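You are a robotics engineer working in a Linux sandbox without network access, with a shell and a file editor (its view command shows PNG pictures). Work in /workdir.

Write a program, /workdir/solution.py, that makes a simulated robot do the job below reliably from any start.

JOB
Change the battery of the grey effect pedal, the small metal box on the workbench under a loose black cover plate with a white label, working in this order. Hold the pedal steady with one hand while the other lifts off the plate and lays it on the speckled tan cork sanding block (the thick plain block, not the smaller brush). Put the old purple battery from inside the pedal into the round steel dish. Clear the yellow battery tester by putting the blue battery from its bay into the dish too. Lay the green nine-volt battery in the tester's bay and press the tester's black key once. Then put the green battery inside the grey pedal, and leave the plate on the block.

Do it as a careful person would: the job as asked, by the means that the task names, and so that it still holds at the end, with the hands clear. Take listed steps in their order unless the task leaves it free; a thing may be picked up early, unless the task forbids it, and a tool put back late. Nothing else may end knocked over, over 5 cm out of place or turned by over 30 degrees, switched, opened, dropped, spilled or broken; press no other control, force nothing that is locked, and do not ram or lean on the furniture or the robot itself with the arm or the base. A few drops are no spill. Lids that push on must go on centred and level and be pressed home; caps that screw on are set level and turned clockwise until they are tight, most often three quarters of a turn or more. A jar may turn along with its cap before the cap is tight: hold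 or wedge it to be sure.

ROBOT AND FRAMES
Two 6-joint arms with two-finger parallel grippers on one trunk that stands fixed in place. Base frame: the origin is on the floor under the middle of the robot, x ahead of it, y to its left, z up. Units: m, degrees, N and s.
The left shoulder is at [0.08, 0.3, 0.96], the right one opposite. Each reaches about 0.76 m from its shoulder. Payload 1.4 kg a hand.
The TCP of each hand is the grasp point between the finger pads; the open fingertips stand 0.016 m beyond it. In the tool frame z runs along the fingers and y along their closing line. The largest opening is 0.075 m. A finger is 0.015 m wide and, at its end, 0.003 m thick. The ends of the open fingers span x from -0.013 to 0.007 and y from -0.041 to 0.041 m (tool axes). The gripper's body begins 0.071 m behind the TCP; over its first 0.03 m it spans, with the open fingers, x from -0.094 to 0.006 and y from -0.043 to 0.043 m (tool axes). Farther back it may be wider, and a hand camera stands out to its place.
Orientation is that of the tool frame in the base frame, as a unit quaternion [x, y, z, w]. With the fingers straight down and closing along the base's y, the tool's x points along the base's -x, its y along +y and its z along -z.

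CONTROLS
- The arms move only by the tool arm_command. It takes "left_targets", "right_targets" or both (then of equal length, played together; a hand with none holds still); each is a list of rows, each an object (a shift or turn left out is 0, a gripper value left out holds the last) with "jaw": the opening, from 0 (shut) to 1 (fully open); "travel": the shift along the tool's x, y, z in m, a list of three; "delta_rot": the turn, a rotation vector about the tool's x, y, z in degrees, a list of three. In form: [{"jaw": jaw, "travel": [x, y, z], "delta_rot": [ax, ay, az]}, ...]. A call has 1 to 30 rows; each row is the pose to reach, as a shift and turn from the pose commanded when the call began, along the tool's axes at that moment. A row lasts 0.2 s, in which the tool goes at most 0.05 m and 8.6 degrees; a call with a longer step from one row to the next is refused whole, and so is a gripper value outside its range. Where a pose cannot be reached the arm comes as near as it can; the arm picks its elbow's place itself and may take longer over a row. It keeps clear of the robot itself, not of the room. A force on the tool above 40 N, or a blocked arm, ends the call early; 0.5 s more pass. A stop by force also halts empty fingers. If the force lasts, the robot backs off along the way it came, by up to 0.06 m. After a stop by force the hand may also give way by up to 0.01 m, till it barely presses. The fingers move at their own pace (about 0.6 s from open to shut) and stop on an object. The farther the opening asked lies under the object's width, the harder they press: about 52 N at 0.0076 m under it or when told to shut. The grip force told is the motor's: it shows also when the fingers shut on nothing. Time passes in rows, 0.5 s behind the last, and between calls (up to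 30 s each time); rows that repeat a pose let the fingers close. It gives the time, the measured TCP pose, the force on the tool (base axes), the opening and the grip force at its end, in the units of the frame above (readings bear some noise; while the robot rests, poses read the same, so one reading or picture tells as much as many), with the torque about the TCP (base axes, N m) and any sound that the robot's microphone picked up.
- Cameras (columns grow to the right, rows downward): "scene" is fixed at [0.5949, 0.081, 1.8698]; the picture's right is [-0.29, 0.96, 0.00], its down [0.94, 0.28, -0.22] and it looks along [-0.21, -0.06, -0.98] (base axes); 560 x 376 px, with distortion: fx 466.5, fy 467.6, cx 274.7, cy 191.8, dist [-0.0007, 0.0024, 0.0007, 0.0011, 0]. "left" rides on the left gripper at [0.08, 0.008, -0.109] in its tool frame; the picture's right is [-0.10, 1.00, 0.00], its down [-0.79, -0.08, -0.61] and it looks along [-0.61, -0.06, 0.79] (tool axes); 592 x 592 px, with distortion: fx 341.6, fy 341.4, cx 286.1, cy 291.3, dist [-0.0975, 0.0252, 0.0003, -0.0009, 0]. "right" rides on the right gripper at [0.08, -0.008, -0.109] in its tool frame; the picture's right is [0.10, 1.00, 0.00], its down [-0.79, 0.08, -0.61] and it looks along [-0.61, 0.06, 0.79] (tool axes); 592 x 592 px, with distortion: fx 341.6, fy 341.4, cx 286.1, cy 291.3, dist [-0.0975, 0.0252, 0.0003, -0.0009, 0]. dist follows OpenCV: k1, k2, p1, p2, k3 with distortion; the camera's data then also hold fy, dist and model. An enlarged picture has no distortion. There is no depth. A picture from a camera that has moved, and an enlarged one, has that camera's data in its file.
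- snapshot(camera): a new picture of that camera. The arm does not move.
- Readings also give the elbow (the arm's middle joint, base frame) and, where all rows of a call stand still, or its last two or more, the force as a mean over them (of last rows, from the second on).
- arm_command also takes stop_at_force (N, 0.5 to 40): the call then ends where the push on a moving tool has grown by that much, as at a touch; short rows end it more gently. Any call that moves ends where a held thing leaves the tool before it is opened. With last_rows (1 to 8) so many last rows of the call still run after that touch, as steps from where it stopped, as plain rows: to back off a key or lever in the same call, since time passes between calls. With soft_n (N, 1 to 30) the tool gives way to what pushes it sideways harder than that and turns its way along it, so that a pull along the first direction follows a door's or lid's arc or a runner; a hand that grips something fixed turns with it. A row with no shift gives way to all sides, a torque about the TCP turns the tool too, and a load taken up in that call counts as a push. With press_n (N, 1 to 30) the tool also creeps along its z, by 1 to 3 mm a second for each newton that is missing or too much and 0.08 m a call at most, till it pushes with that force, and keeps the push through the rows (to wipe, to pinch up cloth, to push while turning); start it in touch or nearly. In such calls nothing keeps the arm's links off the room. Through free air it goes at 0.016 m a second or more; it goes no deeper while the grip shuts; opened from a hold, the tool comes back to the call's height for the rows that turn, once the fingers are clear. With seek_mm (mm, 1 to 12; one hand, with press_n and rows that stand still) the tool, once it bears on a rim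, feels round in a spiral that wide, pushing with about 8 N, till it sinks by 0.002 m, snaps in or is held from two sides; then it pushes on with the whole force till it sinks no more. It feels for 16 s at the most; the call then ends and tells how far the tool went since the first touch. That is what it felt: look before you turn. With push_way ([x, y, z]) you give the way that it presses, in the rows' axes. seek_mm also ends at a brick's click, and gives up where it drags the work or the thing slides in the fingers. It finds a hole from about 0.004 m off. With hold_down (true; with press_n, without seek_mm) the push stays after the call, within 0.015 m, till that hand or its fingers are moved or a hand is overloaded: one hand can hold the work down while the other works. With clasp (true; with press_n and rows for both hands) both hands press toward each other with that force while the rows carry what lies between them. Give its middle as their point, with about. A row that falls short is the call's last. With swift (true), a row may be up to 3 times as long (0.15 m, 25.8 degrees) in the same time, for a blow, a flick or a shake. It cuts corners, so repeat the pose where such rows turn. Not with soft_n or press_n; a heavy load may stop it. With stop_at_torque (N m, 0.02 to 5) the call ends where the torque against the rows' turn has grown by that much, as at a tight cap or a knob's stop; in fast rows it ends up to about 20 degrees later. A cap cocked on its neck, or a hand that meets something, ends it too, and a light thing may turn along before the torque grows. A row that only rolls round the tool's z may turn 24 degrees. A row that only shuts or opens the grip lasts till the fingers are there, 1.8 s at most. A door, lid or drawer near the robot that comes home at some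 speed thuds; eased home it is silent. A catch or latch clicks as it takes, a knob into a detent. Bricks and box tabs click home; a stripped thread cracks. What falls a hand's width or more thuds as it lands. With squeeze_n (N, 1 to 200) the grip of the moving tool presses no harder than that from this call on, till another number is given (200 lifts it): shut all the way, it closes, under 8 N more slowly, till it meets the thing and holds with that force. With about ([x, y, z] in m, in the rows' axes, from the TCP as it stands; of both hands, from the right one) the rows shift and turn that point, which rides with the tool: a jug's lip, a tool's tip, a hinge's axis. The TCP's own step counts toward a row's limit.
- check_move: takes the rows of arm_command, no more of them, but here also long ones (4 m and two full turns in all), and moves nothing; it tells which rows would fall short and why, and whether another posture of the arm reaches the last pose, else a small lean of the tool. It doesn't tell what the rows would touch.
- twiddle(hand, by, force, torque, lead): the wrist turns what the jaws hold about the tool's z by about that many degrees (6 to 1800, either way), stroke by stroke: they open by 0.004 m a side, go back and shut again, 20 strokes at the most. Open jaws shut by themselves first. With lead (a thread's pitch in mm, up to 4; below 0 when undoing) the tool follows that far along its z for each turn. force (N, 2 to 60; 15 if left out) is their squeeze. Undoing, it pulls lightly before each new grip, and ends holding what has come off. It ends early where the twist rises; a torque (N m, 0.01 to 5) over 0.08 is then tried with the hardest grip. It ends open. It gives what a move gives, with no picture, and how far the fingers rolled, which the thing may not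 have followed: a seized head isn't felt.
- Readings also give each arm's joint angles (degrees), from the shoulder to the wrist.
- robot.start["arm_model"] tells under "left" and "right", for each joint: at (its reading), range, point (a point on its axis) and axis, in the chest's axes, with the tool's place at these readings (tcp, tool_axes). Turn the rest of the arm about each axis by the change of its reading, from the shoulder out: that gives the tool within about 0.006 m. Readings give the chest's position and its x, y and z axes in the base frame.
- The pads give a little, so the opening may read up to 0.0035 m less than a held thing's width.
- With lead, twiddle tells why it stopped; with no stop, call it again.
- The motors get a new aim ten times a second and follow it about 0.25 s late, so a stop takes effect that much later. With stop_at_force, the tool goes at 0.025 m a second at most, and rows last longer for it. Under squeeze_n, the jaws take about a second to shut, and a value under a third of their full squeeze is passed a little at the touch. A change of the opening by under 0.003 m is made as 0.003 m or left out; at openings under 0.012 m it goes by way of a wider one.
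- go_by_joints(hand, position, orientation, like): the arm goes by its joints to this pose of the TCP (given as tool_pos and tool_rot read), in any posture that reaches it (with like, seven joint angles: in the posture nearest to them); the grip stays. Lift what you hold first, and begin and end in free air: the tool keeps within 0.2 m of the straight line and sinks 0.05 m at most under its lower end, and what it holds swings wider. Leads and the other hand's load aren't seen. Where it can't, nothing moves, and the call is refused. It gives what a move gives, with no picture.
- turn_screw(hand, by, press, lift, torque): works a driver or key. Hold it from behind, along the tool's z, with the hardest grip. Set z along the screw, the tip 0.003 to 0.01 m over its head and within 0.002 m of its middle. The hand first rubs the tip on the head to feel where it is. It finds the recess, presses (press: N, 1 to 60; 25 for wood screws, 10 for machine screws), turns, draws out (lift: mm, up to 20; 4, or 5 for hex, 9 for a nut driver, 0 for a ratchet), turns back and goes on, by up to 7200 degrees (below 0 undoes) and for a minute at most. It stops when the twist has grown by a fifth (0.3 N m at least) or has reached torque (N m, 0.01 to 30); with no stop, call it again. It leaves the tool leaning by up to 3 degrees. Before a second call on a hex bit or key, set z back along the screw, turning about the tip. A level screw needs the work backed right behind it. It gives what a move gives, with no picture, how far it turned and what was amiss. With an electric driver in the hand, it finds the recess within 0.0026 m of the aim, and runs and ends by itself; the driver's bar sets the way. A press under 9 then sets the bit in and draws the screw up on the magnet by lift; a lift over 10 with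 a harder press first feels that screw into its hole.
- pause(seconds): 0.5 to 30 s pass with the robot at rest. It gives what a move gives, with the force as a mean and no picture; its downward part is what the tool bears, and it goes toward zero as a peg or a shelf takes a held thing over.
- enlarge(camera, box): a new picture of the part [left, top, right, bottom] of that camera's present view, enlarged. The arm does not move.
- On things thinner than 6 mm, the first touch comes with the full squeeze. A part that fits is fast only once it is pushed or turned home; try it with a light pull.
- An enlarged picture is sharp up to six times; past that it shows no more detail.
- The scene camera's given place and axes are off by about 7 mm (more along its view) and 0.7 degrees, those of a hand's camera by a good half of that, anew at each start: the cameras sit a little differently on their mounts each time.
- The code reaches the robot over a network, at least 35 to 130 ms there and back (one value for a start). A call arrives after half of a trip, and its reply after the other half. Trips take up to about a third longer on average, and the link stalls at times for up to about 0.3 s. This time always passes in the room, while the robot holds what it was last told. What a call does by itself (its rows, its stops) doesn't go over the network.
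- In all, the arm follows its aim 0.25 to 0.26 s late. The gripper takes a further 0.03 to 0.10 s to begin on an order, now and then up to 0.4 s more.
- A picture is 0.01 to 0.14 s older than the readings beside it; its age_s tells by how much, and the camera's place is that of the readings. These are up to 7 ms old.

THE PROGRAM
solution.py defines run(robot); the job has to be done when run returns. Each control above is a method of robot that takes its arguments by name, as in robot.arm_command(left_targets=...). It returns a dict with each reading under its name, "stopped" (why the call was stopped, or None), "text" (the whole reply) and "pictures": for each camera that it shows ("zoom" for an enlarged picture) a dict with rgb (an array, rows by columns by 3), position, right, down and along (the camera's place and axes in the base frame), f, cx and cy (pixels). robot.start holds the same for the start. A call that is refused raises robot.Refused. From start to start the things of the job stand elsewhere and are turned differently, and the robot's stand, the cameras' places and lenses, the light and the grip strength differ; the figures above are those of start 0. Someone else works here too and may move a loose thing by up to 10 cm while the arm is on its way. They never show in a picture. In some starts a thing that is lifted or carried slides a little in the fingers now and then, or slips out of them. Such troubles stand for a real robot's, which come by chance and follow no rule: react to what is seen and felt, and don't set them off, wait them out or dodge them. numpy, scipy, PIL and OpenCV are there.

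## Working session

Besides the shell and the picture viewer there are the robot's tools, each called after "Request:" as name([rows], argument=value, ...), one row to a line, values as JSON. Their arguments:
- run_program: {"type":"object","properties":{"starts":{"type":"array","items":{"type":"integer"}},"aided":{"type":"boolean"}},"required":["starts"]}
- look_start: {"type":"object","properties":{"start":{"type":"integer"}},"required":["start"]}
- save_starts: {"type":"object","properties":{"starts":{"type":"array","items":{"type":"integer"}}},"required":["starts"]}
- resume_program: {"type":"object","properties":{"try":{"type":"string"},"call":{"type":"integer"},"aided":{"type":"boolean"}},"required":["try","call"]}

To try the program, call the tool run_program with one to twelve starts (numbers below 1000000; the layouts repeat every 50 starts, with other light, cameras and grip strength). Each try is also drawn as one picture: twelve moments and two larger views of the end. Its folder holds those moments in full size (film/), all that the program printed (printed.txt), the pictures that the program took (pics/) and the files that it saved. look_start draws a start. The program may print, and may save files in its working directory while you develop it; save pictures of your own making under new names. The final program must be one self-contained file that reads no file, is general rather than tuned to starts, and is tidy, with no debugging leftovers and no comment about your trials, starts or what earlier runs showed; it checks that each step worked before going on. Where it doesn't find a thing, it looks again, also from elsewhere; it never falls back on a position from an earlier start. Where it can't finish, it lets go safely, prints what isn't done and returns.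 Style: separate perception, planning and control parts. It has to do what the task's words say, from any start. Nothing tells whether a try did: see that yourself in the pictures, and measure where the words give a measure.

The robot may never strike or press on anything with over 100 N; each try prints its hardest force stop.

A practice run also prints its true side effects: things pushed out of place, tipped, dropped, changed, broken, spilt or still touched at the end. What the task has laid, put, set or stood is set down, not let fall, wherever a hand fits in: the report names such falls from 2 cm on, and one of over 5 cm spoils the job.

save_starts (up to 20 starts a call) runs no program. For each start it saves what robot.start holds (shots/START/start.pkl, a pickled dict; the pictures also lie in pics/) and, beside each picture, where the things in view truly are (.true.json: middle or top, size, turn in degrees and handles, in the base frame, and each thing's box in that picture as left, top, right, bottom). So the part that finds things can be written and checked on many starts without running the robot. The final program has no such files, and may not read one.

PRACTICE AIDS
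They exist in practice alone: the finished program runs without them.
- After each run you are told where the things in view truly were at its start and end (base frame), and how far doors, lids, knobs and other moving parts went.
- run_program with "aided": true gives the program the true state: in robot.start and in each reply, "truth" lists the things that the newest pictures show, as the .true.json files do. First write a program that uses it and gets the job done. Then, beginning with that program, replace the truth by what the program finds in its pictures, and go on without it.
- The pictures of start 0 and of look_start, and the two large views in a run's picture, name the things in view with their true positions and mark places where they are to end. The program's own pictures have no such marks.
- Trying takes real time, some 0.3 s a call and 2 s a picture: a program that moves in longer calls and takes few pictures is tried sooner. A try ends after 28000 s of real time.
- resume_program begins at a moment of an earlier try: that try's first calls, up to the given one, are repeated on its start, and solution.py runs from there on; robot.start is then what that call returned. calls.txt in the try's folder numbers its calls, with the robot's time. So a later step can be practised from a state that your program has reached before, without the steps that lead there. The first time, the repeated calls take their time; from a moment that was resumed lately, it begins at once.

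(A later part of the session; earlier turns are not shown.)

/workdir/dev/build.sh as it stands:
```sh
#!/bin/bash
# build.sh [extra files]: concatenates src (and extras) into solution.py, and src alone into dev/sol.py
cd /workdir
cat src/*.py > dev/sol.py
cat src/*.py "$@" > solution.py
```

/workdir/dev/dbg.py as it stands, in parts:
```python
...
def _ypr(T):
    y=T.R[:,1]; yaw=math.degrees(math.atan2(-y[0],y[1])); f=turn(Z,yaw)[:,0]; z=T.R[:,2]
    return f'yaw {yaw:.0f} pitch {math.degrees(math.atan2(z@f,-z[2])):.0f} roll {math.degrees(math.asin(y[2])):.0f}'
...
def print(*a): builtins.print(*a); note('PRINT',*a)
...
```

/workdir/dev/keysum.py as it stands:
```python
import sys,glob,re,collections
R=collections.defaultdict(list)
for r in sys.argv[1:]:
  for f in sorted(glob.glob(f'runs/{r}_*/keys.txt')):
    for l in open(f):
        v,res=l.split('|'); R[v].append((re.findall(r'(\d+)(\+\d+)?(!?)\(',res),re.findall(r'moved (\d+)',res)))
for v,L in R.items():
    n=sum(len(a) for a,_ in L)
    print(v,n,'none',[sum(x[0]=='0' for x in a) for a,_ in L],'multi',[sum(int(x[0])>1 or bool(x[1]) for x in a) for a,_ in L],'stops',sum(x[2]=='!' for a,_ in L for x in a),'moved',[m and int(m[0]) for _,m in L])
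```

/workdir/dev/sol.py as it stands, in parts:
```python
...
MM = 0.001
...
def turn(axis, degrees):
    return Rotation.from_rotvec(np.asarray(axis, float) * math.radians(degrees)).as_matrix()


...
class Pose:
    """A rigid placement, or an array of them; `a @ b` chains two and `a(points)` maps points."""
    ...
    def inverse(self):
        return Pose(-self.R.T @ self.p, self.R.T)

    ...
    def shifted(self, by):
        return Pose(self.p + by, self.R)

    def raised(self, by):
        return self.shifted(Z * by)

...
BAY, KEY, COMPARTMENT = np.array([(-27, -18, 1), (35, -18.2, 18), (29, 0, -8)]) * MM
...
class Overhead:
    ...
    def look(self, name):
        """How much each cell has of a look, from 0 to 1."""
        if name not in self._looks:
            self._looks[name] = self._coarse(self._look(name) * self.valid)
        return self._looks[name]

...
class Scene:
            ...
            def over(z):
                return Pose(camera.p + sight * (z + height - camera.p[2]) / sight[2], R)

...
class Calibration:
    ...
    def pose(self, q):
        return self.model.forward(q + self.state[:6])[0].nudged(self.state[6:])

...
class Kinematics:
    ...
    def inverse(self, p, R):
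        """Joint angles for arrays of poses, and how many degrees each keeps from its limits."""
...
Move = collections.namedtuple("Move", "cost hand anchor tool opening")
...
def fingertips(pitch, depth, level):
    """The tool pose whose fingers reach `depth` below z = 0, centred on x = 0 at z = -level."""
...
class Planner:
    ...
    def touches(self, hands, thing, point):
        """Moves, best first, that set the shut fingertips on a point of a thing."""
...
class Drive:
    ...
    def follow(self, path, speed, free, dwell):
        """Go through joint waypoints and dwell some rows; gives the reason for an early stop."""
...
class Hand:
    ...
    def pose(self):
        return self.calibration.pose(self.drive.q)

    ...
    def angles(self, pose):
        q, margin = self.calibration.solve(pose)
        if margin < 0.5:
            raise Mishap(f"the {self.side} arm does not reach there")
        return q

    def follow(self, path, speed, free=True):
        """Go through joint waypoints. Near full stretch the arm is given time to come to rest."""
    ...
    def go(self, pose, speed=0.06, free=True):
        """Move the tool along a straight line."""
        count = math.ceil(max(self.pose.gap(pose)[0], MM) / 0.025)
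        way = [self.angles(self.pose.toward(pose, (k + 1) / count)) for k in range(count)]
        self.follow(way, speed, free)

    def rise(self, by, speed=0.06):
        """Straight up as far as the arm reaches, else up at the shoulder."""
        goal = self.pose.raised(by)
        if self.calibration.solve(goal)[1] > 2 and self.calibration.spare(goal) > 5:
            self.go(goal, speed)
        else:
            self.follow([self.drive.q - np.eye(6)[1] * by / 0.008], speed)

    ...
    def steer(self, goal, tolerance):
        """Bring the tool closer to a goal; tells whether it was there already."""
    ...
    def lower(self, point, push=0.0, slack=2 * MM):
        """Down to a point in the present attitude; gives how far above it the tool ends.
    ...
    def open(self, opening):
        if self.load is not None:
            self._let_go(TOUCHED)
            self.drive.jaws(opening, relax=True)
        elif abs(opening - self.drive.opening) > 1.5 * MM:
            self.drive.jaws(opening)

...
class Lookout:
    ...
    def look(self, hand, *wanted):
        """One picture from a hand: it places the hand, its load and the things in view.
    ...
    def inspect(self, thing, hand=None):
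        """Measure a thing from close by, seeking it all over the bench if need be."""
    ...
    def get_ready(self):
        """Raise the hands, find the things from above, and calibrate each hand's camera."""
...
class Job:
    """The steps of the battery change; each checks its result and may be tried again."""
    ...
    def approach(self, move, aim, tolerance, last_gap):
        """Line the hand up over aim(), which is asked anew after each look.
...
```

Request:
run_program(starts=[230,33,183,37,131,161], aided=true)

```text
start 230: the program ran to its end; ended at 837 s after 684 calls; force stops 5, the hardest at 40 N; side effects: none; picture: runs/047_start230/film.png
truly, at the start (base frame, m): grey effect pedal middle [0.52, 0.03, 0.904], turned 0.0 degrees; pedal base plate middle [0.495, 0.036, 0.929], turned 0.0 degrees; sanding block middle [0.444, 0.219, 0.895], turned -169.0 degrees; old nine-volt battery middle [0.548, 0.029, 0.904], turned -90.0 degrees; steel parts dish middle [0.6, 0.2, 0.901], turned -90.0 degrees; blue nine-volt battery middle [0.552, -0.125, 0.902], turned -90.0 degrees; green nine-volt battery middle [0.49, -0.13, 0.888], turned 142.0 degrees; tester bay top [0.552, -0.123, 0.894], turned -90.0 degrees; battery test key middle [0.552, -0.185, 0.909], slid to -0.0 (shut 0.0, open 0.002); battery tester middle [0.57, -0.15, 0.893], turned -90.0 degrees; top bench drawer middle [0.585, -0.57, 0.76], slid to 0.0 (shut 0.0, open 0.36); pot holding block middle [0.725, 0.355, 0.895], turned -90.0 degrees; red hookup wire middle [0.725, 0.338, 0.908], turned -90.0 degrees; volume pot middle [0.725, 0.37, 0.903], turned -90.0 degrees; desoldering wick middle [0.741, 0.214, 0.884], turned -20.0 degrees; red plectrum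 middle [0.714, 0.145, 0.881], turned -60.0 degrees
truly, at the end (base frame, m): grey effect pedal middle [0.52, 0.03, 0.904], turned 0.0 degrees; pedal base plate middle [0.495, 0.036, 0.929], turned 0.0 degrees; sanding block middle [0.444, 0.219, 0.895], turned -169.0 degrees; old nine-volt battery middle [0.548, 0.029, 0.904], turned -90.0 degrees; steel parts dish middle [0.6, 0.2, 0.901], turned -90.0 degrees; blue nine-volt battery middle [0.553, -0.126, 0.902], turned -91.0 degrees; green nine-volt battery middle [0.49, -0.13, 0.888], turned 142.0 degrees; tester bay top [0.553, -0.126, 0.894], turned -91.0 degrees; battery test key middle [0.551, -0.187, 0.909], slid to -0.0 (shut 0.0, open 0.002); battery tester middle [0.57, -0.153, 0.893], turned -91.0 degrees; grey pedal jack middle [0.496, -0.009, 0.902], turned to 0.0 degrees (shut 0.0, open 8.0); spare guitar neck middle [0.728, -0.409, 0.89], turned -90.0 degrees; blue plectrum middle [0.71, 0.109, 0.881], turned 10.0 degrees; wire offcut middle [0.782, 0.09, 0.882], turned -50.0 degrees; white scratchplate middle [0.902, -0.27, 0.881], turned -90.0 degrees; red plectrum middle [0.714, 0.145, 0.881], turned -60.0 degrees
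truly, parts that move: battery test key slides from 0 (shut) to 2 (open) mm: -0 at the start, -0 to 2 on the way, -0 at the end; top bench drawer slides from 0 (shut) to 360 (open) mm: 0 at the start, 0 to 0 on the way, 0 at the end; grey pedal jack turns from 0 (shut) to 8 (open) degrees: 0 at the start, 0 to 0 on the way, 0 at the end
real time 535

start 33: the program ran to its end; ended at 786 s after 631 calls; force stops 6, the hardest at 40 N; side effects: none; picture: runs/047_start33/film.png
truly, at the start (base frame, m): grey effect pedal middle [0.52, 0.03, 0.904], turned 0.0 degrees; pedal base plate middle [0.495, 0.036, 0.929], turned 0.0 degrees; sanding block middle [0.445, 0.135, 0.895], turned 32.0 degrees; old nine-volt battery middle [0.548, 0.029, 0.904], turned -90.0 degrees; steel parts dish middle [0.607, 0.154, 0.901], turned 180.0 degrees; blue nine-volt battery middle [0.552, -0.125, 0.902], turned -90.0 degrees; green nine-volt battery middle [0.432, -0.099, 0.888], turned 47.0 degrees; tester bay top [0.552, -0.123, 0.894], turned -90.0 degrees; battery test key middle [0.552, -0.185, 0.909], slid to -0.0 (shut 0.0, open 0.002); battery tester middle [0.57, -0.15, 0.893], turned -90.0 degrees; top bench drawer middle [0.585, -0.57, 0.76], slid to 0.0 (shut 0.0, open 0.36); desoldering wick middle [0.741, 0.214, 0.884], turned -20.0 degrees; red plectrum middle [0.714, 0.145, 0.881], turned -60.0 degrees; spare guitar neck middle [0.728, -0.409, 0.89], turned -90.0 degrees; blue plectrum middle [0.71, 0.109, 0.881], turned 10.0 degrees
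truly, at the end (base frame, m): grey effect pedal middle [0.52, 0.03, 0.904], turned 0.0 degrees; pedal base plate middle [0.495, 0.036, 0.929], turned 0.0 degrees; sanding block middle [0.445, 0.135, 0.895], turned 32.0 degrees; old nine-volt battery middle [0.548, 0.029, 0.904], turned -90.0 degrees; steel parts dish middle [0.607, 0.154, 0.901], turned 180.0 degrees; blue nine-volt battery middle [0.556, -0.15, 0.902], turned -87.0 degrees; green nine-volt battery middle [0.432, -0.099, 0.888], turned 47.0 degrees; tester bay top [0.554, -0.15, 0.894], turned -87.0 degrees; battery test key middle [0.557, -0.211, 0.909], slid to -0.0 (shut 0.0, open 0.002); battery tester middle [0.573, -0.175, 0.893], turned -87.0 degrees; grey pedal jack middle [0.496, -0.009, 0.902], turned to 0.0 degrees (shut 0.0, open 8.0); spare guitar neck middle [0.728, -0.409, 0.89], turned -90.0 degrees; blue plectrum middle [0.71, 0.109, 0.881], turned 10.0 degrees; white scratchplate middle [0.902, -0.27, 0.881], turned -90.0 degrees; wire offcut middle [0.782, 0.09, 0.882], turned -50.0 degrees; red plectrum middle [0.714, 0.145, 0.881], turned -60.0 degrees
truly, parts that move: battery test key slides from 0 (shut) to 2 (open) mm: -0 at the start, -0 to 2 on the way, -0 at the end; top bench drawer slides from 0 (shut) to 360 (open) mm: 0 at the start, 0 to 0 on the way, 0 at the end; grey pedal jack turns from 0 (shut) to 8 (open) degrees: 0 at the start, 0 to 0 on the way, 0 at the end
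real time 508

start 183: the program ran to its end; ended at 793 s after 603 calls; force stops 2, the hardest at 40 N; side effects: none; picture: runs/047_start183/film.png
truly, at the start (base frame, m): grey effect pedal middle [0.52, 0.03, 0.904], turned 0.0 degrees; pedal base plate middle [0.495, 0.036, 0.929], turned 0.0 degrees; sanding block middle [0.445, 0.135, 0.895], turned 32.0 degrees; old nine-volt battery middle [0.548, 0.029, 0.904], turned -90.0 degrees; steel parts dish middle [0.607, 0.154, 0.901], turned 180.0 degrees; blue nine-volt battery middle [0.552, -0.125, 0.902], turned -90.0 degrees; green nine-volt battery middle [0.432, -0.099, 0.888], turned 47.0 degrees; tester bay top [0.552, -0.123, 0.894], turned -90.0 degrees; battery test key middle [0.552, -0.185, 0.909], slid to -0.0 (shut 0.0, open 0.002); battery tester middle [0.57, -0.15, 0.893], turned -90.0 degrees; top bench drawer middle [0.585, -0.57, 0.76], slid to 0.0 (shut 0.0, open 0.36); pot holding block middle [0.725, 0.355, 0.895], turned -90.0 degrees; red hookup wire middle [0.725, 0.338, 0.908], turned -90.0 degrees; volume pot middle [0.725, 0.37, 0.903], turned -90.0 degrees; desoldering wick middle [0.741, 0.214, 0.884], turned -20.0 degrees; red plectrum middle [0.714, 0.145, 0.881], turned -60.0 degrees
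truly, at the end (base frame, m): grey effect pedal middle [0.52, 0.03, 0.904], turned 0.0 degrees; pedal base plate middle [0.495, 0.036, 0.929], turned 0.0 degrees; sanding block middle [0.445, 0.135, 0.895], turned 32.0 degrees; old nine-volt battery middle [0.548, 0.029, 0.904], turned -90.0 degrees; steel parts dish middle [0.607, 0.154, 0.901], turned 180.0 degrees; blue nine-volt battery middle [0.551, -0.128, 0.902], turned -90.0 degrees; green nine-volt battery middle [0.432, -0.099, 0.888], turned 47.0 degrees; tester bay top [0.55, -0.128, 0.894], turned -91.0 degrees; battery test key middle [0.549, -0.189, 0.909], slid to -0.0 (shut 0.0, open 0.002); battery tester middle [0.567, -0.154, 0.893], turned -91.0 degrees; grey pedal jack middle [0.496, -0.009, 0.902], turned to 0.0 degrees (shut 0.0, open 8.0); spare guitar neck middle [0.728, -0.409, 0.89], turned -90.0 degrees; blue plectrum middle [0.71, 0.109, 0.881], turned 10.0 degrees; wire offcut middle [0.782, 0.09, 0.882], turned -50.0 degrees; white scratchplate middle [0.902, -0.27, 0.881], turned -90.0 degrees; red plectrum middle [0.714, 0.145, 0.881], turned -60.0 degrees
truly, parts that move: battery test key slides from 0 (shut) to 2 (open) mm: -0 at the start, -0 to 2 on the way, -0 at the end; top bench drawer slides from 0 (shut) to 360 (open) mm: 0 at the start, 0 to 0 on the way, 0 at the end; grey pedal jack turns from 0 (shut) to 8 (open) degrees: 0 at the start, 0 to 0 on the way, 0 at the end
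real time 504

start 37: the program ran to its end; ended at 772 s after 628 calls; force stops 6, the hardest at 40 N; side effects: none; picture: runs/047_start37/film.png
truly, at the start (base frame, m): grey effect pedal middle [0.52, 0.03, 0.904], turned 0.0 degrees; pedal base plate middle [0.495, 0.036, 0.929], turned 0.0 degrees; sanding block middle [0.435, 0.199, 0.895], turned -169.0 degrees; old nine-volt battery middle [0.548, 0.029, 0.904], turned -90.0 degrees; steel parts dish middle [0.6, 0.2, 0.901], turned -90.0 degrees; blue nine-volt battery middle [0.552, -0.125, 0.902], turned -90.0 degrees; green nine-volt battery middle [0.469, -0.079, 0.888], turned -149.0 degrees; tester bay top [0.552, -0.123, 0.894], turned -90.0 degrees; battery test key middle [0.552, -0.185, 0.909], slid to -0.0 (shut 0.0, open 0.002); battery tester middle [0.57, -0.15, 0.893], turned -90.0 degrees; grey pedal jack middle [0.496, -0.009, 0.902], turned to 0.0 degrees (shut 0.0, open 8.0); top bench drawer middle [0.585, -0.57, 0.76], slid to 0.0 (shut 0.0, open 0.36); pot holding block middle [0.725, 0.355, 0.895], turned -90.0 degrees; red hookup wire middle [0.725, 0.338, 0.908], turned -90.0 degrees; volume pot middle [0.725, 0.37, 0.903], turned -90.0 degrees; desoldering wick middle [0.741, 0.214, 0.884], turned -20.0 degrees
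truly, at the end (base frame, m): grey effect pedal middle [0.52, 0.03, 0.904], turned 0.0 degrees; pedal base plate middle [0.495, 0.036, 0.929], turned 0.0 degrees; sanding block middle [0.435, 0.199, 0.895], turned -169.0 degrees; old nine-volt battery middle [0.548, 0.029, 0.904], turned -90.0 degrees; steel parts dish middle [0.6, 0.2, 0.901], turned -90.0 degrees; blue nine-volt battery middle [0.558, -0.132, 0.902], turned -85.0 degrees; green nine-volt battery middle [0.469, -0.079, 0.888], turned -149.0 degrees; tester bay top [0.556, -0.132, 0.894], turned -89.0 degrees; battery test key middle [0.557, -0.194, 0.909], slid to -0.0 (shut 0.0, open 0.002); battery tester middle [0.574, -0.158, 0.893], turned -89.0 degrees; grey pedal jack middle [0.496, -0.009, 0.902], turned to 0.0 degrees (shut 0.0, open 8.0); spare guitar neck middle [0.728, -0.409, 0.89], turned -90.0 degrees; blue plectrum middle [0.71, 0.109, 0.881], turned 10.0 degrees; white scratchplate middle [0.902, -0.27, 0.881], turned -90.0 degrees; wire offcut middle [0.782, 0.09, 0.882], turned -50.0 degrees; red plectrum middle [0.714, 0.145, 0.881], turned -60.0 degrees
truly, parts that move: battery test key slides from 0 (shut) to 2 (open) mm: -0 at the start, -0 to 2 on the way, -0 at the end; grey pedal jack turns from 0 (shut) to 8 (open) degrees: 0 at the start, 0 to 0 on the way, 0 at the end; top bench drawer slides from 0 (shut) to 360 (open) mm: 0 at the start, 0 to 0 on the way, 0 at the end
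real time 523

start 131: the program ran to its end; ended at 762 s after 620 calls; force stops 3, the hardest at 40 N; side effects: none; picture: runs/047_start131/film.png
truly, at the start (base frame, m): grey effect pedal middle [0.52, 0.03, 0.904], turned 0.0 degrees; pedal base plate middle [0.495, 0.036, 0.929], turned 0.0 degrees; sanding block middle [0.433, 0.127, 0.895], turned 1.0 degrees; old nine-volt battery middle [0.548, 0.029, 0.904], turned -90.0 degrees; steel parts dish middle [0.6, 0.2, 0.901], turned -90.0 degrees; blue nine-volt battery middle [0.552, -0.125, 0.902], turned -90.0 degrees; green nine-volt battery middle [0.425, -0.063, 0.888], turned -65.0 degrees; tester bay top [0.552, -0.123, 0.894], turned -90.0 degrees; battery test key middle [0.552, -0.185, 0.909], slid to -0.0 (shut 0.0, open 0.002); battery tester middle [0.57, -0.15, 0.893], turned -90.0 degrees; top bench drawer middle [0.585, -0.57, 0.76], slid to 0.0 (shut 0.0, open 0.36); desoldering wick middle [0.741, 0.214, 0.884], turned -20.0 degrees; red plectrum middle [0.714, 0.145, 0.881], turned -60.0 degrees; spare guitar neck middle [0.728, -0.409, 0.89], turned -90.0 degrees; blue plectrum middle [0.71, 0.109, 0.881], turned 10.0 degrees
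truly, at the end (base frame, m): grey effect pedal middle [0.52, 0.03, 0.904], turned 0.0 degrees; pedal base plate middle [0.495, 0.036, 0.929], turned 0.0 degrees; sanding block middle [0.433, 0.127, 0.895], turned 1.0 degrees; old nine-volt battery middle [0.548, 0.029, 0.904], turned -90.0 degrees; steel parts dish middle [0.6, 0.2, 0.901], turned -90.0 degrees; blue nine-volt battery middle [0.553, -0.126, 0.902], turned -87.0 degrees; green nine-volt battery middle [0.425, -0.063, 0.888], turned -65.0 degrees; tester bay top [0.553, -0.124, 0.894], turned -91.0 degrees; battery test key middle [0.551, -0.186, 0.909], slid to -0.0 (shut 0.0, open 0.002); battery tester middle [0.57, -0.151, 0.893], turned -91.0 degrees; grey pedal jack middle [0.496, -0.009, 0.902], turned to 0.0 degrees (shut 0.0, open 8.0); spare guitar neck middle [0.728, -0.409, 0.89], turned -90.0 degrees; blue plectrum middle [0.71, 0.109, 0.881], turned 10.0 degrees; wire offcut middle [0.782, 0.09, 0.882], turned -50.0 degrees; white scratchplate middle [0.902, -0.27, 0.881], turned -90.0 degrees; red plectrum middle [0.714, 0.145, 0.881], turned -60.0 degrees
truly, parts that move: battery test key slides from 0 (shut) to 2 (open) mm: -0 at the start, -0 to 2 on the way, -0 at the end; top bench drawer slides from 0 (shut) to 360 (open) mm: 0 at the start, 0 to 0 on the way, 0 at the end; grey pedal jack turns from 0 (shut) to 8 (open) degrees: 0 at the start, 0 to 0 on the way, 0 at the end
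real time 504

start 161: the program ran to its end; ended at 868 s after 674 calls; force stops 4, the hardest at 40 N; side effects: none; picture: runs/047_start161/film.png
truly, at the start (base frame, m): grey effect pedal middle [0.52, 0.03, 0.904], turned 0.0 degrees; pedal base plate middle [0.495, 0.036, 0.929], turned 0.0 degrees; sanding block middle [0.445, 0.181, 0.895], turned 4.0 degrees; old nine-volt battery middle [0.548, 0.029, 0.904], turned -90.0 degrees; steel parts dish middle [0.6, 0.2, 0.901], turned -90.0 degrees; blue nine-volt battery middle [0.552, -0.125, 0.902], turned -90.0 degrees; green nine-volt battery middle [0.443, -0.059, 0.888], turned -170.0 degrees; tester bay top [0.552, -0.123, 0.894], turned -90.0 degrees; battery test key middle [0.552, -0.185, 0.909], slid to -0.0 (shut 0.0, open 0.002); battery tester middle [0.57, -0.15, 0.893], turned -90.0 degrees; top bench drawer middle [0.585, -0.57, 0.76], slid to 0.0 (shut 0.0, open 0.36); pot holding block middle [0.725, 0.355, 0.895], turned -90.0 degrees; red hookup wire middle [0.725, 0.338, 0.908], turned -90.0 degrees; volume pot middle [0.725, 0.37, 0.903], turned -90.0 degrees; desoldering wick middle [0.741, 0.214, 0.884], turned -20.0 degrees; red plectrum middle [0.714, 0.145, 0.881], turned -60.0 degrees
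truly, at the end (base frame, m): grey effect pedal middle [0.52, 0.03, 0.904], turned 0.0 degrees; pedal base plate middle [0.495, 0.036, 0.929], turned 0.0 degrees; sanding block middle [0.445, 0.181, 0.895], turned 4.0 degrees; old nine-volt battery middle [0.548, 0.029, 0.904], turned -90.0 degrees; steel parts dish middle [0.6, 0.2, 0.901], turned -90.0 degrees; blue nine-volt battery middle [0.547, -0.133, 0.902], turned -94.0 degrees; green nine-volt battery middle [0.443, -0.059, 0.888], turned -170.0 degrees; tester bay top [0.546, -0.131, 0.894], turned -95.0 degrees; battery test key middle [0.54, -0.192, 0.909], slid to -0.0 (shut 0.0, open 0.002); battery tester middle [0.561, -0.159, 0.893], turned -95.0 degrees; grey pedal jack middle [0.496, -0.009, 0.902], turned to 0.0 degrees (shut 0.0, open 8.0); spare guitar neck middle [0.728, -0.409, 0.89], turned -90.0 degrees; blue plectrum middle [0.71, 0.109, 0.881], turned 10.0 degrees; wire offcut middle [0.782, 0.09, 0.882], turned -50.0 degrees; white scratchplate middle [0.902, -0.27, 0.881], turned -90.0 degrees; red plectrum middle [0.714, 0.145, 0.881], turned -60.0 degrees
truly, parts that move: battery test key slides from 0 (shut) to 2 (open) mm: -0 at the start, -0 to 2 on the way, -0 at the end; top bench drawer slides from 0 (shut) to 360 (open) mm: 0 at the start, 0 to 0 on the way, 0 at the end; grey pedal jack turns from 0 (shut) to 8 (open) degrees: 0 at the start, 0 to 0 on the way, 0 at the end
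real time 546
```

```bash
cd /workdir && python3 dev/keysum.py 047
```

```text
(15, 20, 12, 0, 0.025, 0)  84 none [0, 0, 0, 0, 0, 0] multi [0, 2, 1, 0, 1, 1] stops 0 moved [1, 0, 0, 0, 0, 1]
(15, 20, 12, 0, 0.05, 0)  84 none [0, 0, 0, 0, 0, 0] multi [0, 0, 1, 0, 0, 1] stops 1 moved [0, 1, 1, 1, 1, 0]
(15, 20, 12, 0, 0.11, 0)  84 none [0, 0, 0, 0, 8, 5] multi [1, 1, 0, 2, 2, 3] stops 11 moved [1, 4, 0, 2, 13, 9]
(15, 20, 12, 0.4, 0.025, 0)  84 none [0, 0, 0, 0, 0, 0] multi [10, 11, 10, 10, 9, 12] stops 0 moved [1, 0, 0, 0, 1, 0]
(15, 20, 12, 0.4, 0.05, 0)  84 none [0, 0, 0, 0, 0, 0] multi [4, 6, 7, 6, 6, 7] stops 1 moved [0, 0, 0, 0, 0, 0]
(15, 20, 16, 0.5, 0.05, 0)  84 none [0, 0, 0, 0, 0, 0] multi [7, 8, 7, 8, 8, 3] stops 2 moved [1, 1, 1, 1, 4, 1]
(15, 20, 8, 0, 0.025, 0)  84 none [0, 0, 0, 0, 0, 0] multi [0, 3, 0, 0, 0, 0] stops 0 moved [1, 0, 0, 0, 0, 1]
(15, 20, 13, 0.4, 0.05, 1)  84 none [0, 13, 0, 0, 0, 0] multi [5, 1, 1, 6, 6, 4] stops 2 moved [1, 10, 0, 0, 1, 1]
(0, 20, 12, 0, 0.025, 0)  84 none [0, 0, 0, 0, 0, 0] multi [0, 0, 0, 0, 0, 0] stops 0 moved [1, 1, 0, 0, 1, 1]
(0, 20, 12, 0.4, 0.05, 0)  84 none [0, 0, 0, 0, 0, 0] multi [6, 8, 10, 10, 5, 5] stops 5 moved [1, 1, 0, 1, 1, 1]
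(-15, 20, 12, 0.4, 0.05, 0)  84 none [0, 0, 0, 0, 10, 0] multi [5, 8, 5, 4, 3, 6] stops 3 moved [1, 1, 5, 0, 9, 0]
```

```bash
cd /workdir && cat runs/047_start230/keys.txt runs/047_start33/keys.txt | cut -c1-230; grep -n "click" -B2 runs/047_start33/trace.txt | sed -n 1,24p | cut -c1-160
```

```text
(15, 20, 12, 0, 0.025, 0) | 1(2,-2.0) 1(1,-2.0) 1(1,-1.9) 1(1,-2.2) 1(0,-2.1) 1(1,-2.1) 1(1,-2.2) 1(0,-2.1) 1(1,-2.2) 1(1,-1.9) 1(0,-2.2) 1(2,-1.9) 1(3,-1.8) 1(2,-2.1) moved 0
(15, 20, 12, 0, 0.05, 0) | 1(0,-2.2) 1(-1,-2.7) 1(3,-1.8) 1(1,-2.2) 1(-0,-2.2) 1(1,-2.1) 1(2,-2.1) 1(1,-2.2) 1(1,-1.8) 1(-1,-1.9) 1(2,-2.1) 1(1,-2.0) 1(0,-2.0) 1(0,-2.1) moved 1
(15, 20, 12, 0, 0.11, 0) | 10!(2,-0.1) 1(0,-1.6) 1(0,-1.5) 1(0,-1.4) 1(3,-1.3) 1(2,-1.8) 1(0,-1.7) 1(0,-1.6) 1(1,-1.7) 1(1,-1.4) 1(2,-1.3) 1(-1,-1.4) 1(1,-1.4) 5!(2,0.2) moved 2
(15, 20, 12, 0.4, 0.025, 0) | 2(-0,-0.6) 2(0,-1.0) 1(0,-1.3) 2(1,-1.1) 2(1,-1.0) 2(-1,-1.1) 2(1,-1.0) 2(1,-1.0) 2(0,-1.0) 1(-1,-0.2) 1(-0,-0.8) 2(2,-0.9) 2(1,-1.0) 1(0,-1.0) moved 0
(15, 20, 12, 0.4, 0.05, 0) | 3(0,-0.9) 1(1,-0.9) 1(2,-1.1) 2(1,-0.7) 2(1,-0.9) 1(3,-1.0) 1(1,-0.9) 2(1,-0.9) 1(3,-1.1) 2(2,-0.6) 1(2,-0.3) 2(2,-0.7) 1(2,-0.8) 1(2,-0.8) moved 0
(15, 20, 16, 0.5, 0.05, 0) | 2(2,-1.1) 2(2,-1.3) 2(0,-1.0) 1(1,-1.3) 1(0,-1.5) 1(-0,-1.2) 1(2,-1.2) 1(2,-1.1) 3(1,-0.8) 2(1,-1.2) 1(0,-1.5) 2(0,-1.3) 3(1,-1.4) 2(0,-1.2) moved 1
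(15, 20, 8, 0, 0.025, 0) | 1(-1,-1.5) 1(-1,-1.8) 1(1,-1.8) 1(-0,-1.6) 1(-1,-1.5) 1(1,-1.5) 1(-0,-1.7) 1(0,-1.8) 1(-0,-1.5) 1(-1,-1.5) 1(-1,-1.9) 1(0,-1.9) 1(-2,-1.9) 1(-2,-2.4) moved 0
(15, 20, 13, 0.4, 0.05, 1) | 1(4,13.1) 1(4,12.7) 2(3,9.6) 1(2,11.9) 10!(2,-0.2) 1(3,11.7) 2(2,8.8) 1(3,8.6) 1(5,11.8) 1(2,10.4) 2(4,16.4) 1(5,14.6) 2(7,20.3) 2(6,19.0) moved 0
(0, 20, 12, 0, 0.025, 0) | 1(1,-1.6) 1(0,-1.8) 1(0,-1.8) 1(-0,-1.8) 1(2,-1.8) 1(1,-2.0) 1(1,-1.8) 1(-1,-1.8) 1(-0,-1.9) 1(1,-1.6) 1(0,-1.2) 1(-1,-2.2) 1(-1,-2.2) 1(1,-1.4) moved 0
(0, 20, 12, 0.4, 0.05, 0) | 2(2,-1.5) 2(1,-1.6) 2(1,-1.3) 2(-0,-1.6) 1(-0,-1.7) 2(1,-1.8) 1(1,-1.5) 9!(2,-1.0) 1(1,-1.8) 2(-1,-1.6) 2(-0,-1.6) 1(0,-1.8) 2!(3,1.3) 3(1,-1.6) moved 1
(-15, 20, 12, 0.4, 0.05, 0) | 2(0,-1.5) 1(1,-1.2) 2(1,-1.5) 1(2,-1.8) 1(2,-1.2) 1(2,-1.4) 1(2,-1.4) 1(2,-0.5) 2(1,-1.7) 1(1,-1.3) 2(2,-1.6) 1(1,-1.7) 1(2,-1.4) 1(3,-1.5) moved 0
(15, 20, 12, 0, 0.025, 0) | 1(1,-1.0) 1(1,-0.8) 1(2,-1.1) 1(2,-1.1) 1(1,-1.1) 1(2,-1.2) 1(2,-1.1) 1(1,-1.0) 1(1,-1.1) 2(-1,-0.9) 1(-1,-1.4) 1(0,-0.8) 1(1,-1.1) 1(1,-1.0) moved 0
(15, 20, 12, 0, 0.05, 0) | 1(-0,-1.8) 1(0,-2.1) 1(0,-2.1) 1(1,-2.1) 1(2,-2.1) 1(1,-2.2) 1(0,-2.5) 1(1,-2.0) 1(1,-2.2) 1(1,-2.2) 1(0,-2.2) 1(0,-2.4) 1(1,-2.3) 1(1,-2.0) moved 1
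(15, 20, 12, 0, 0.11, 0) | 1(1,-1.5) 12!(2,-0.7) 1(1,-1.3) 1(1,-1.1) 1(-1,-1.2) 12!(4,0.8) 0(0,-4.4) 0(0,-4.2) 0(1,-4.0) 0!(2,-3.6) 0(1,-4.0) 0(1,-4.0) 0(-0,-4.3) 0(1,-4.1) moved 13
(15, 20, 12, 0.4, 0.025, 0) | 2(2,-1.1) 2(2,-1.1) 1(2,-1.3) 2(2,-1.2) 2(2,-1.1) 2(2,-1.2) 2(3,-0.9) 1(3,-0.9) 2(3,-1.1) 1(2,-1.2) 2(1,-1.0) 1(-1,-1.6) 2(1,-1.1) 1(1,-1.5) moved 1
(15, 20, 12, 0.4, 0.05, 0) | 1(2,-0.6) 1(2,-0.7) 1(3,-0.4) 2(2,-0.4) 1(3,-0.3) 2(3,-0.3) 1(3,-0.5) 1(3,-0.3) 2(3,-0.5) 1(2,-0.5) 1(2,-0.5) 2(2,-0.2) 2(2,-0.5) 2(3,-0.3) moved 0
(15, 20, 16, 0.5, 0.05, 0) | 2(2,-0.2) 2(2,-0.3) 2(3,-0.1) 2(4,-0.3) 1(3,-0.3) 1(3,-0.3) 1(2,-0.3) 1(2,-0.4) 2(2,-0.4) 1(2,-0.4) 10!(4,0.9) 2(2,-0.4) 1(3,-0.4) 2(2,-0.3) moved 4
(15, 20, 8, 0, 0.025, 0) | 1(2,0.1) 1(1,-0.1) 1(2,0.3) 1(1,-0.0) 1(-0,-0.1) 1(-0,-0.1) 1(2,-0.1) 1(-1,-0.4) 1(2,0.1) 1(2,-0.0) 1(2,-0.0) 1(2,0.8) 1(2,0.4) 1(1,-0.1) moved 0
(15, 20, 13, 0.4, 0.05, 1) | 1(4,16.1) 2(4,14.8) 1(4,9.6) 2(4,17.3) 2(4,16.8) 2(3,14.9) 2(4,12.5) 2(0,9.2) 1(2,11.9) 1(3,9.2) 1(3,10.6) 1(3,10.4) 1(3,10.3) 1(4,10.7) moved 1
(0, 20, 12, 0, 0.025, 0) | 1(1,-0.3) 1(1,-0.6) 1(2,-0.6) 1(1,-0.7) 1(3,-0.4) 1(3,-0.8) 1(3,-0.6) 1(2,-0.5) 1(-0,-0.7) 1(1,-0.5) 1(2,-0.6) 1(2,-0.7) 1(3,-0.8) 1(2,-0.4) moved 1
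(0, 20, 12, 0.4, 0.05, 0) | 2(1,-0.6) 1(2,-0.8) 2(3,-1.1) 2(2,-1.2) 1(2,-1.2) 1(2,-1.2) 11!(3,-0.1) 1(2,-1.1) 2(2,-1.0) 1(3,-1.4) 1(1,-1.1) 1(1,-1.2) 1(2,-1.1) 1(4,-1.1) moved 1
(-15, 20, 12, 0.4, 0.05, 0) | 2(1,-0.9) 2(1,-1.1) 1(1,-1.2) 10!(4,1.7) 0(1,-4.1) 0(1,-4.2) 0(1,-4.2) 0(2,-4.0) 0(1,-4.2) 0(2,-3.9) 0(2,-4.1) 0(1,-4.1) 0(2,-3.8) 0(1,-4.0) moved 9
21-  look #19 right 0.6s/m23 corr [-0.2  0.2  0.2 -0.1  0.  -0. ] ped 0.90/65 e[ 2.9 -9.6  0. ]-1 | tes 0.82/207 e[  1.  -10.2  -0. ]-1 | blu 0.99/25 e[  2.3 -1
22-  steer miss [ 0.4 -1.5 -0.9  0. ] angle 0.5
23:   #20 t=42 right rows=6  [ 553.4 -184.4  927.7] w=0.0 g=38 F= [5.5 2.6 6.3] heard=click
--
26-  lowered; off by [ 0.6 -0.1 -0.9] () {'slack': inf}
27-  steer miss [ 0.3 -0.6  0.9  0. ] angle 0.1
28:   #23 t=46 right rows=6  [ 553.6 -185.3  927.9] w=0.0 g=39 F= [8.1 2.3 7.3] heard=click
--
31-  lowered; off by [ 0.4 -0.2 -1.4] () {'slack': inf}
32-  steer miss [ 0.3 -0.4  1.4 -0.2] angle 0.2
33:   #26 t=50 right rows=5  [ 554.5 -184.3  927.6] w=0.0 g=38 F= [7.4 1.7 5.6] heard=click
--
36-  lowered; off by [1.1 1.3 3.5] () {'slack': inf}
37-  steer miss [-1.  -1.4 -3.5 -0. ] angle 0.2
38:   #29 t=54 right rows=6  [ 554.2 -184.9  927.6] w=0.0 g=39 F= [6.9 1.9 6.2] heard=click
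--
44-  steer miss [-0.4 -0.7 -4.1  0.1] angle 0.1
45-   #33 t=58 right rows=2  [ 553.8 -184.9  940.8] w=0.0 g=39 F= [2.3 0.8 2.1]
46:   #34 t=60 right rows=6  [ 553.7 -184.7  927.6] w=0.0 g=39 F= [7.9 1.8 7.5] heard=click
--
49-  lowered; off by [-0.3  0.2 -1.6] () {'slack': inf}
50-  steer miss [-0.3  0.2  1.6  0.1] angle 0.7
51:   #37 t=64 right rows=5  [ 554.3 -185.3  927.4] w=0.0 g=39 F= [5.3 1.5 5.8] heard=click
--
```

```bash
cd /workdir && cat > dev/keytest.py <<'E'
# yaw off the arm's plane, roll, push, back, speed, opening
VARS=[(0,0,12,0,.025,0),(-14,0,12,0,.025,0),(14,0,12,0,.025,0),(0,0,12,-.2,.025,0),(0,0,12,.15,.025,0),(-14,0,12,.15,.025,0),(0,8,12,.15,.025,0),(0,0,12,.15,.025,5),(0,0,12,.4,.025,0),(0,0,12,.4,.025,5),(0,8,12,.4,.025,0),(0,0,8,0,.05,0)]
def main(spy):
    job=Job(spy); job.lookout.get_ready(); tester=job.scene.tester
    job.lookout.inspect(tester); hand=job.crew.right; out=open('keys.txt','w')
    key=tester.pose(KEY); plane=math.degrees(math.atan2(key[1]+.3,key[0]-.08))
    best=next(job.planner.touches([hand],tester,key)); T=tester.pose@best.tool; pitch=round(math.degrees(math.acos(-T.R[2,2])))
    print('plane %.0f'%plane,_ypr(T),key)
    for var in VARS:
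        yaw,roll,push,back,speed,opening=var; yaw+=plane
        tip=fingertips(pitch,0.0,-MM)
        tool=tester.pose.inverse()@Pose(tester.pose(KEY),turn(Z,yaw)@turn(X,roll))@tip
        ahead=turn(Z,yaw)[:,0]
        move=Move(0,hand,tester,tool,0.0); hand.open(opening*MM); res=[]
        try:
            job.approach(move,lambda:(tester.pose@move.tool).shifted(ahead*back*9*MM),1.2*MM,9*MM)
            t0=np.array(spy.truth['tester']['centre'])
            for k in range(14):
                goal=tester.pose@move.tool; over=goal.raised(9*MM).shifted(ahead*back*9*MM)
                if k:
                    for _ in range(2):
                        if hand.steer(over,1.5*MM): break
                hand.drive.sounds.clear()
                try:
                    deep=hand.angles(Pose(goal.p-Z*push*MM-ahead*back*push*MM,hand.pose.R))
                    hand.follow([deep],speed,free=False); s=''
                except Blocked: s='!'; hand.open(0.012); hand.open(opening*MM)
                off=(hand.pose.p-goal.p)*1e3
                n=sum(x.count('click') for x in hand.drive.sounds); hand.drive.sounds.clear()
                hand.go(over.raised(6*MM)); m=sum(x.count('click') for x in hand.drive.sounds)
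                res.append(f"{n}{'+%d'%m if m else ''}{s}({off[0]:.0f},{off[2]:.1f})")
                if s: job.lookout.look(hand,tester)
                hand.lower(over.p,slack=np.inf)
            job.lookout.look(hand,tester); res.append('moved %.0f'%(np.linalg.norm(np.array(spy.truth['tester']['centre'])-t0)*1e3))
        except Mishap as e: res.append(str(e.args[0])[:40])
        builtins.print(var,'|',*res,file=out,flush=True)
        hand.rise(0.04)
E
dev/build.sh dev/dbg.py dev/keytest.py
```

```text
(no output)
```

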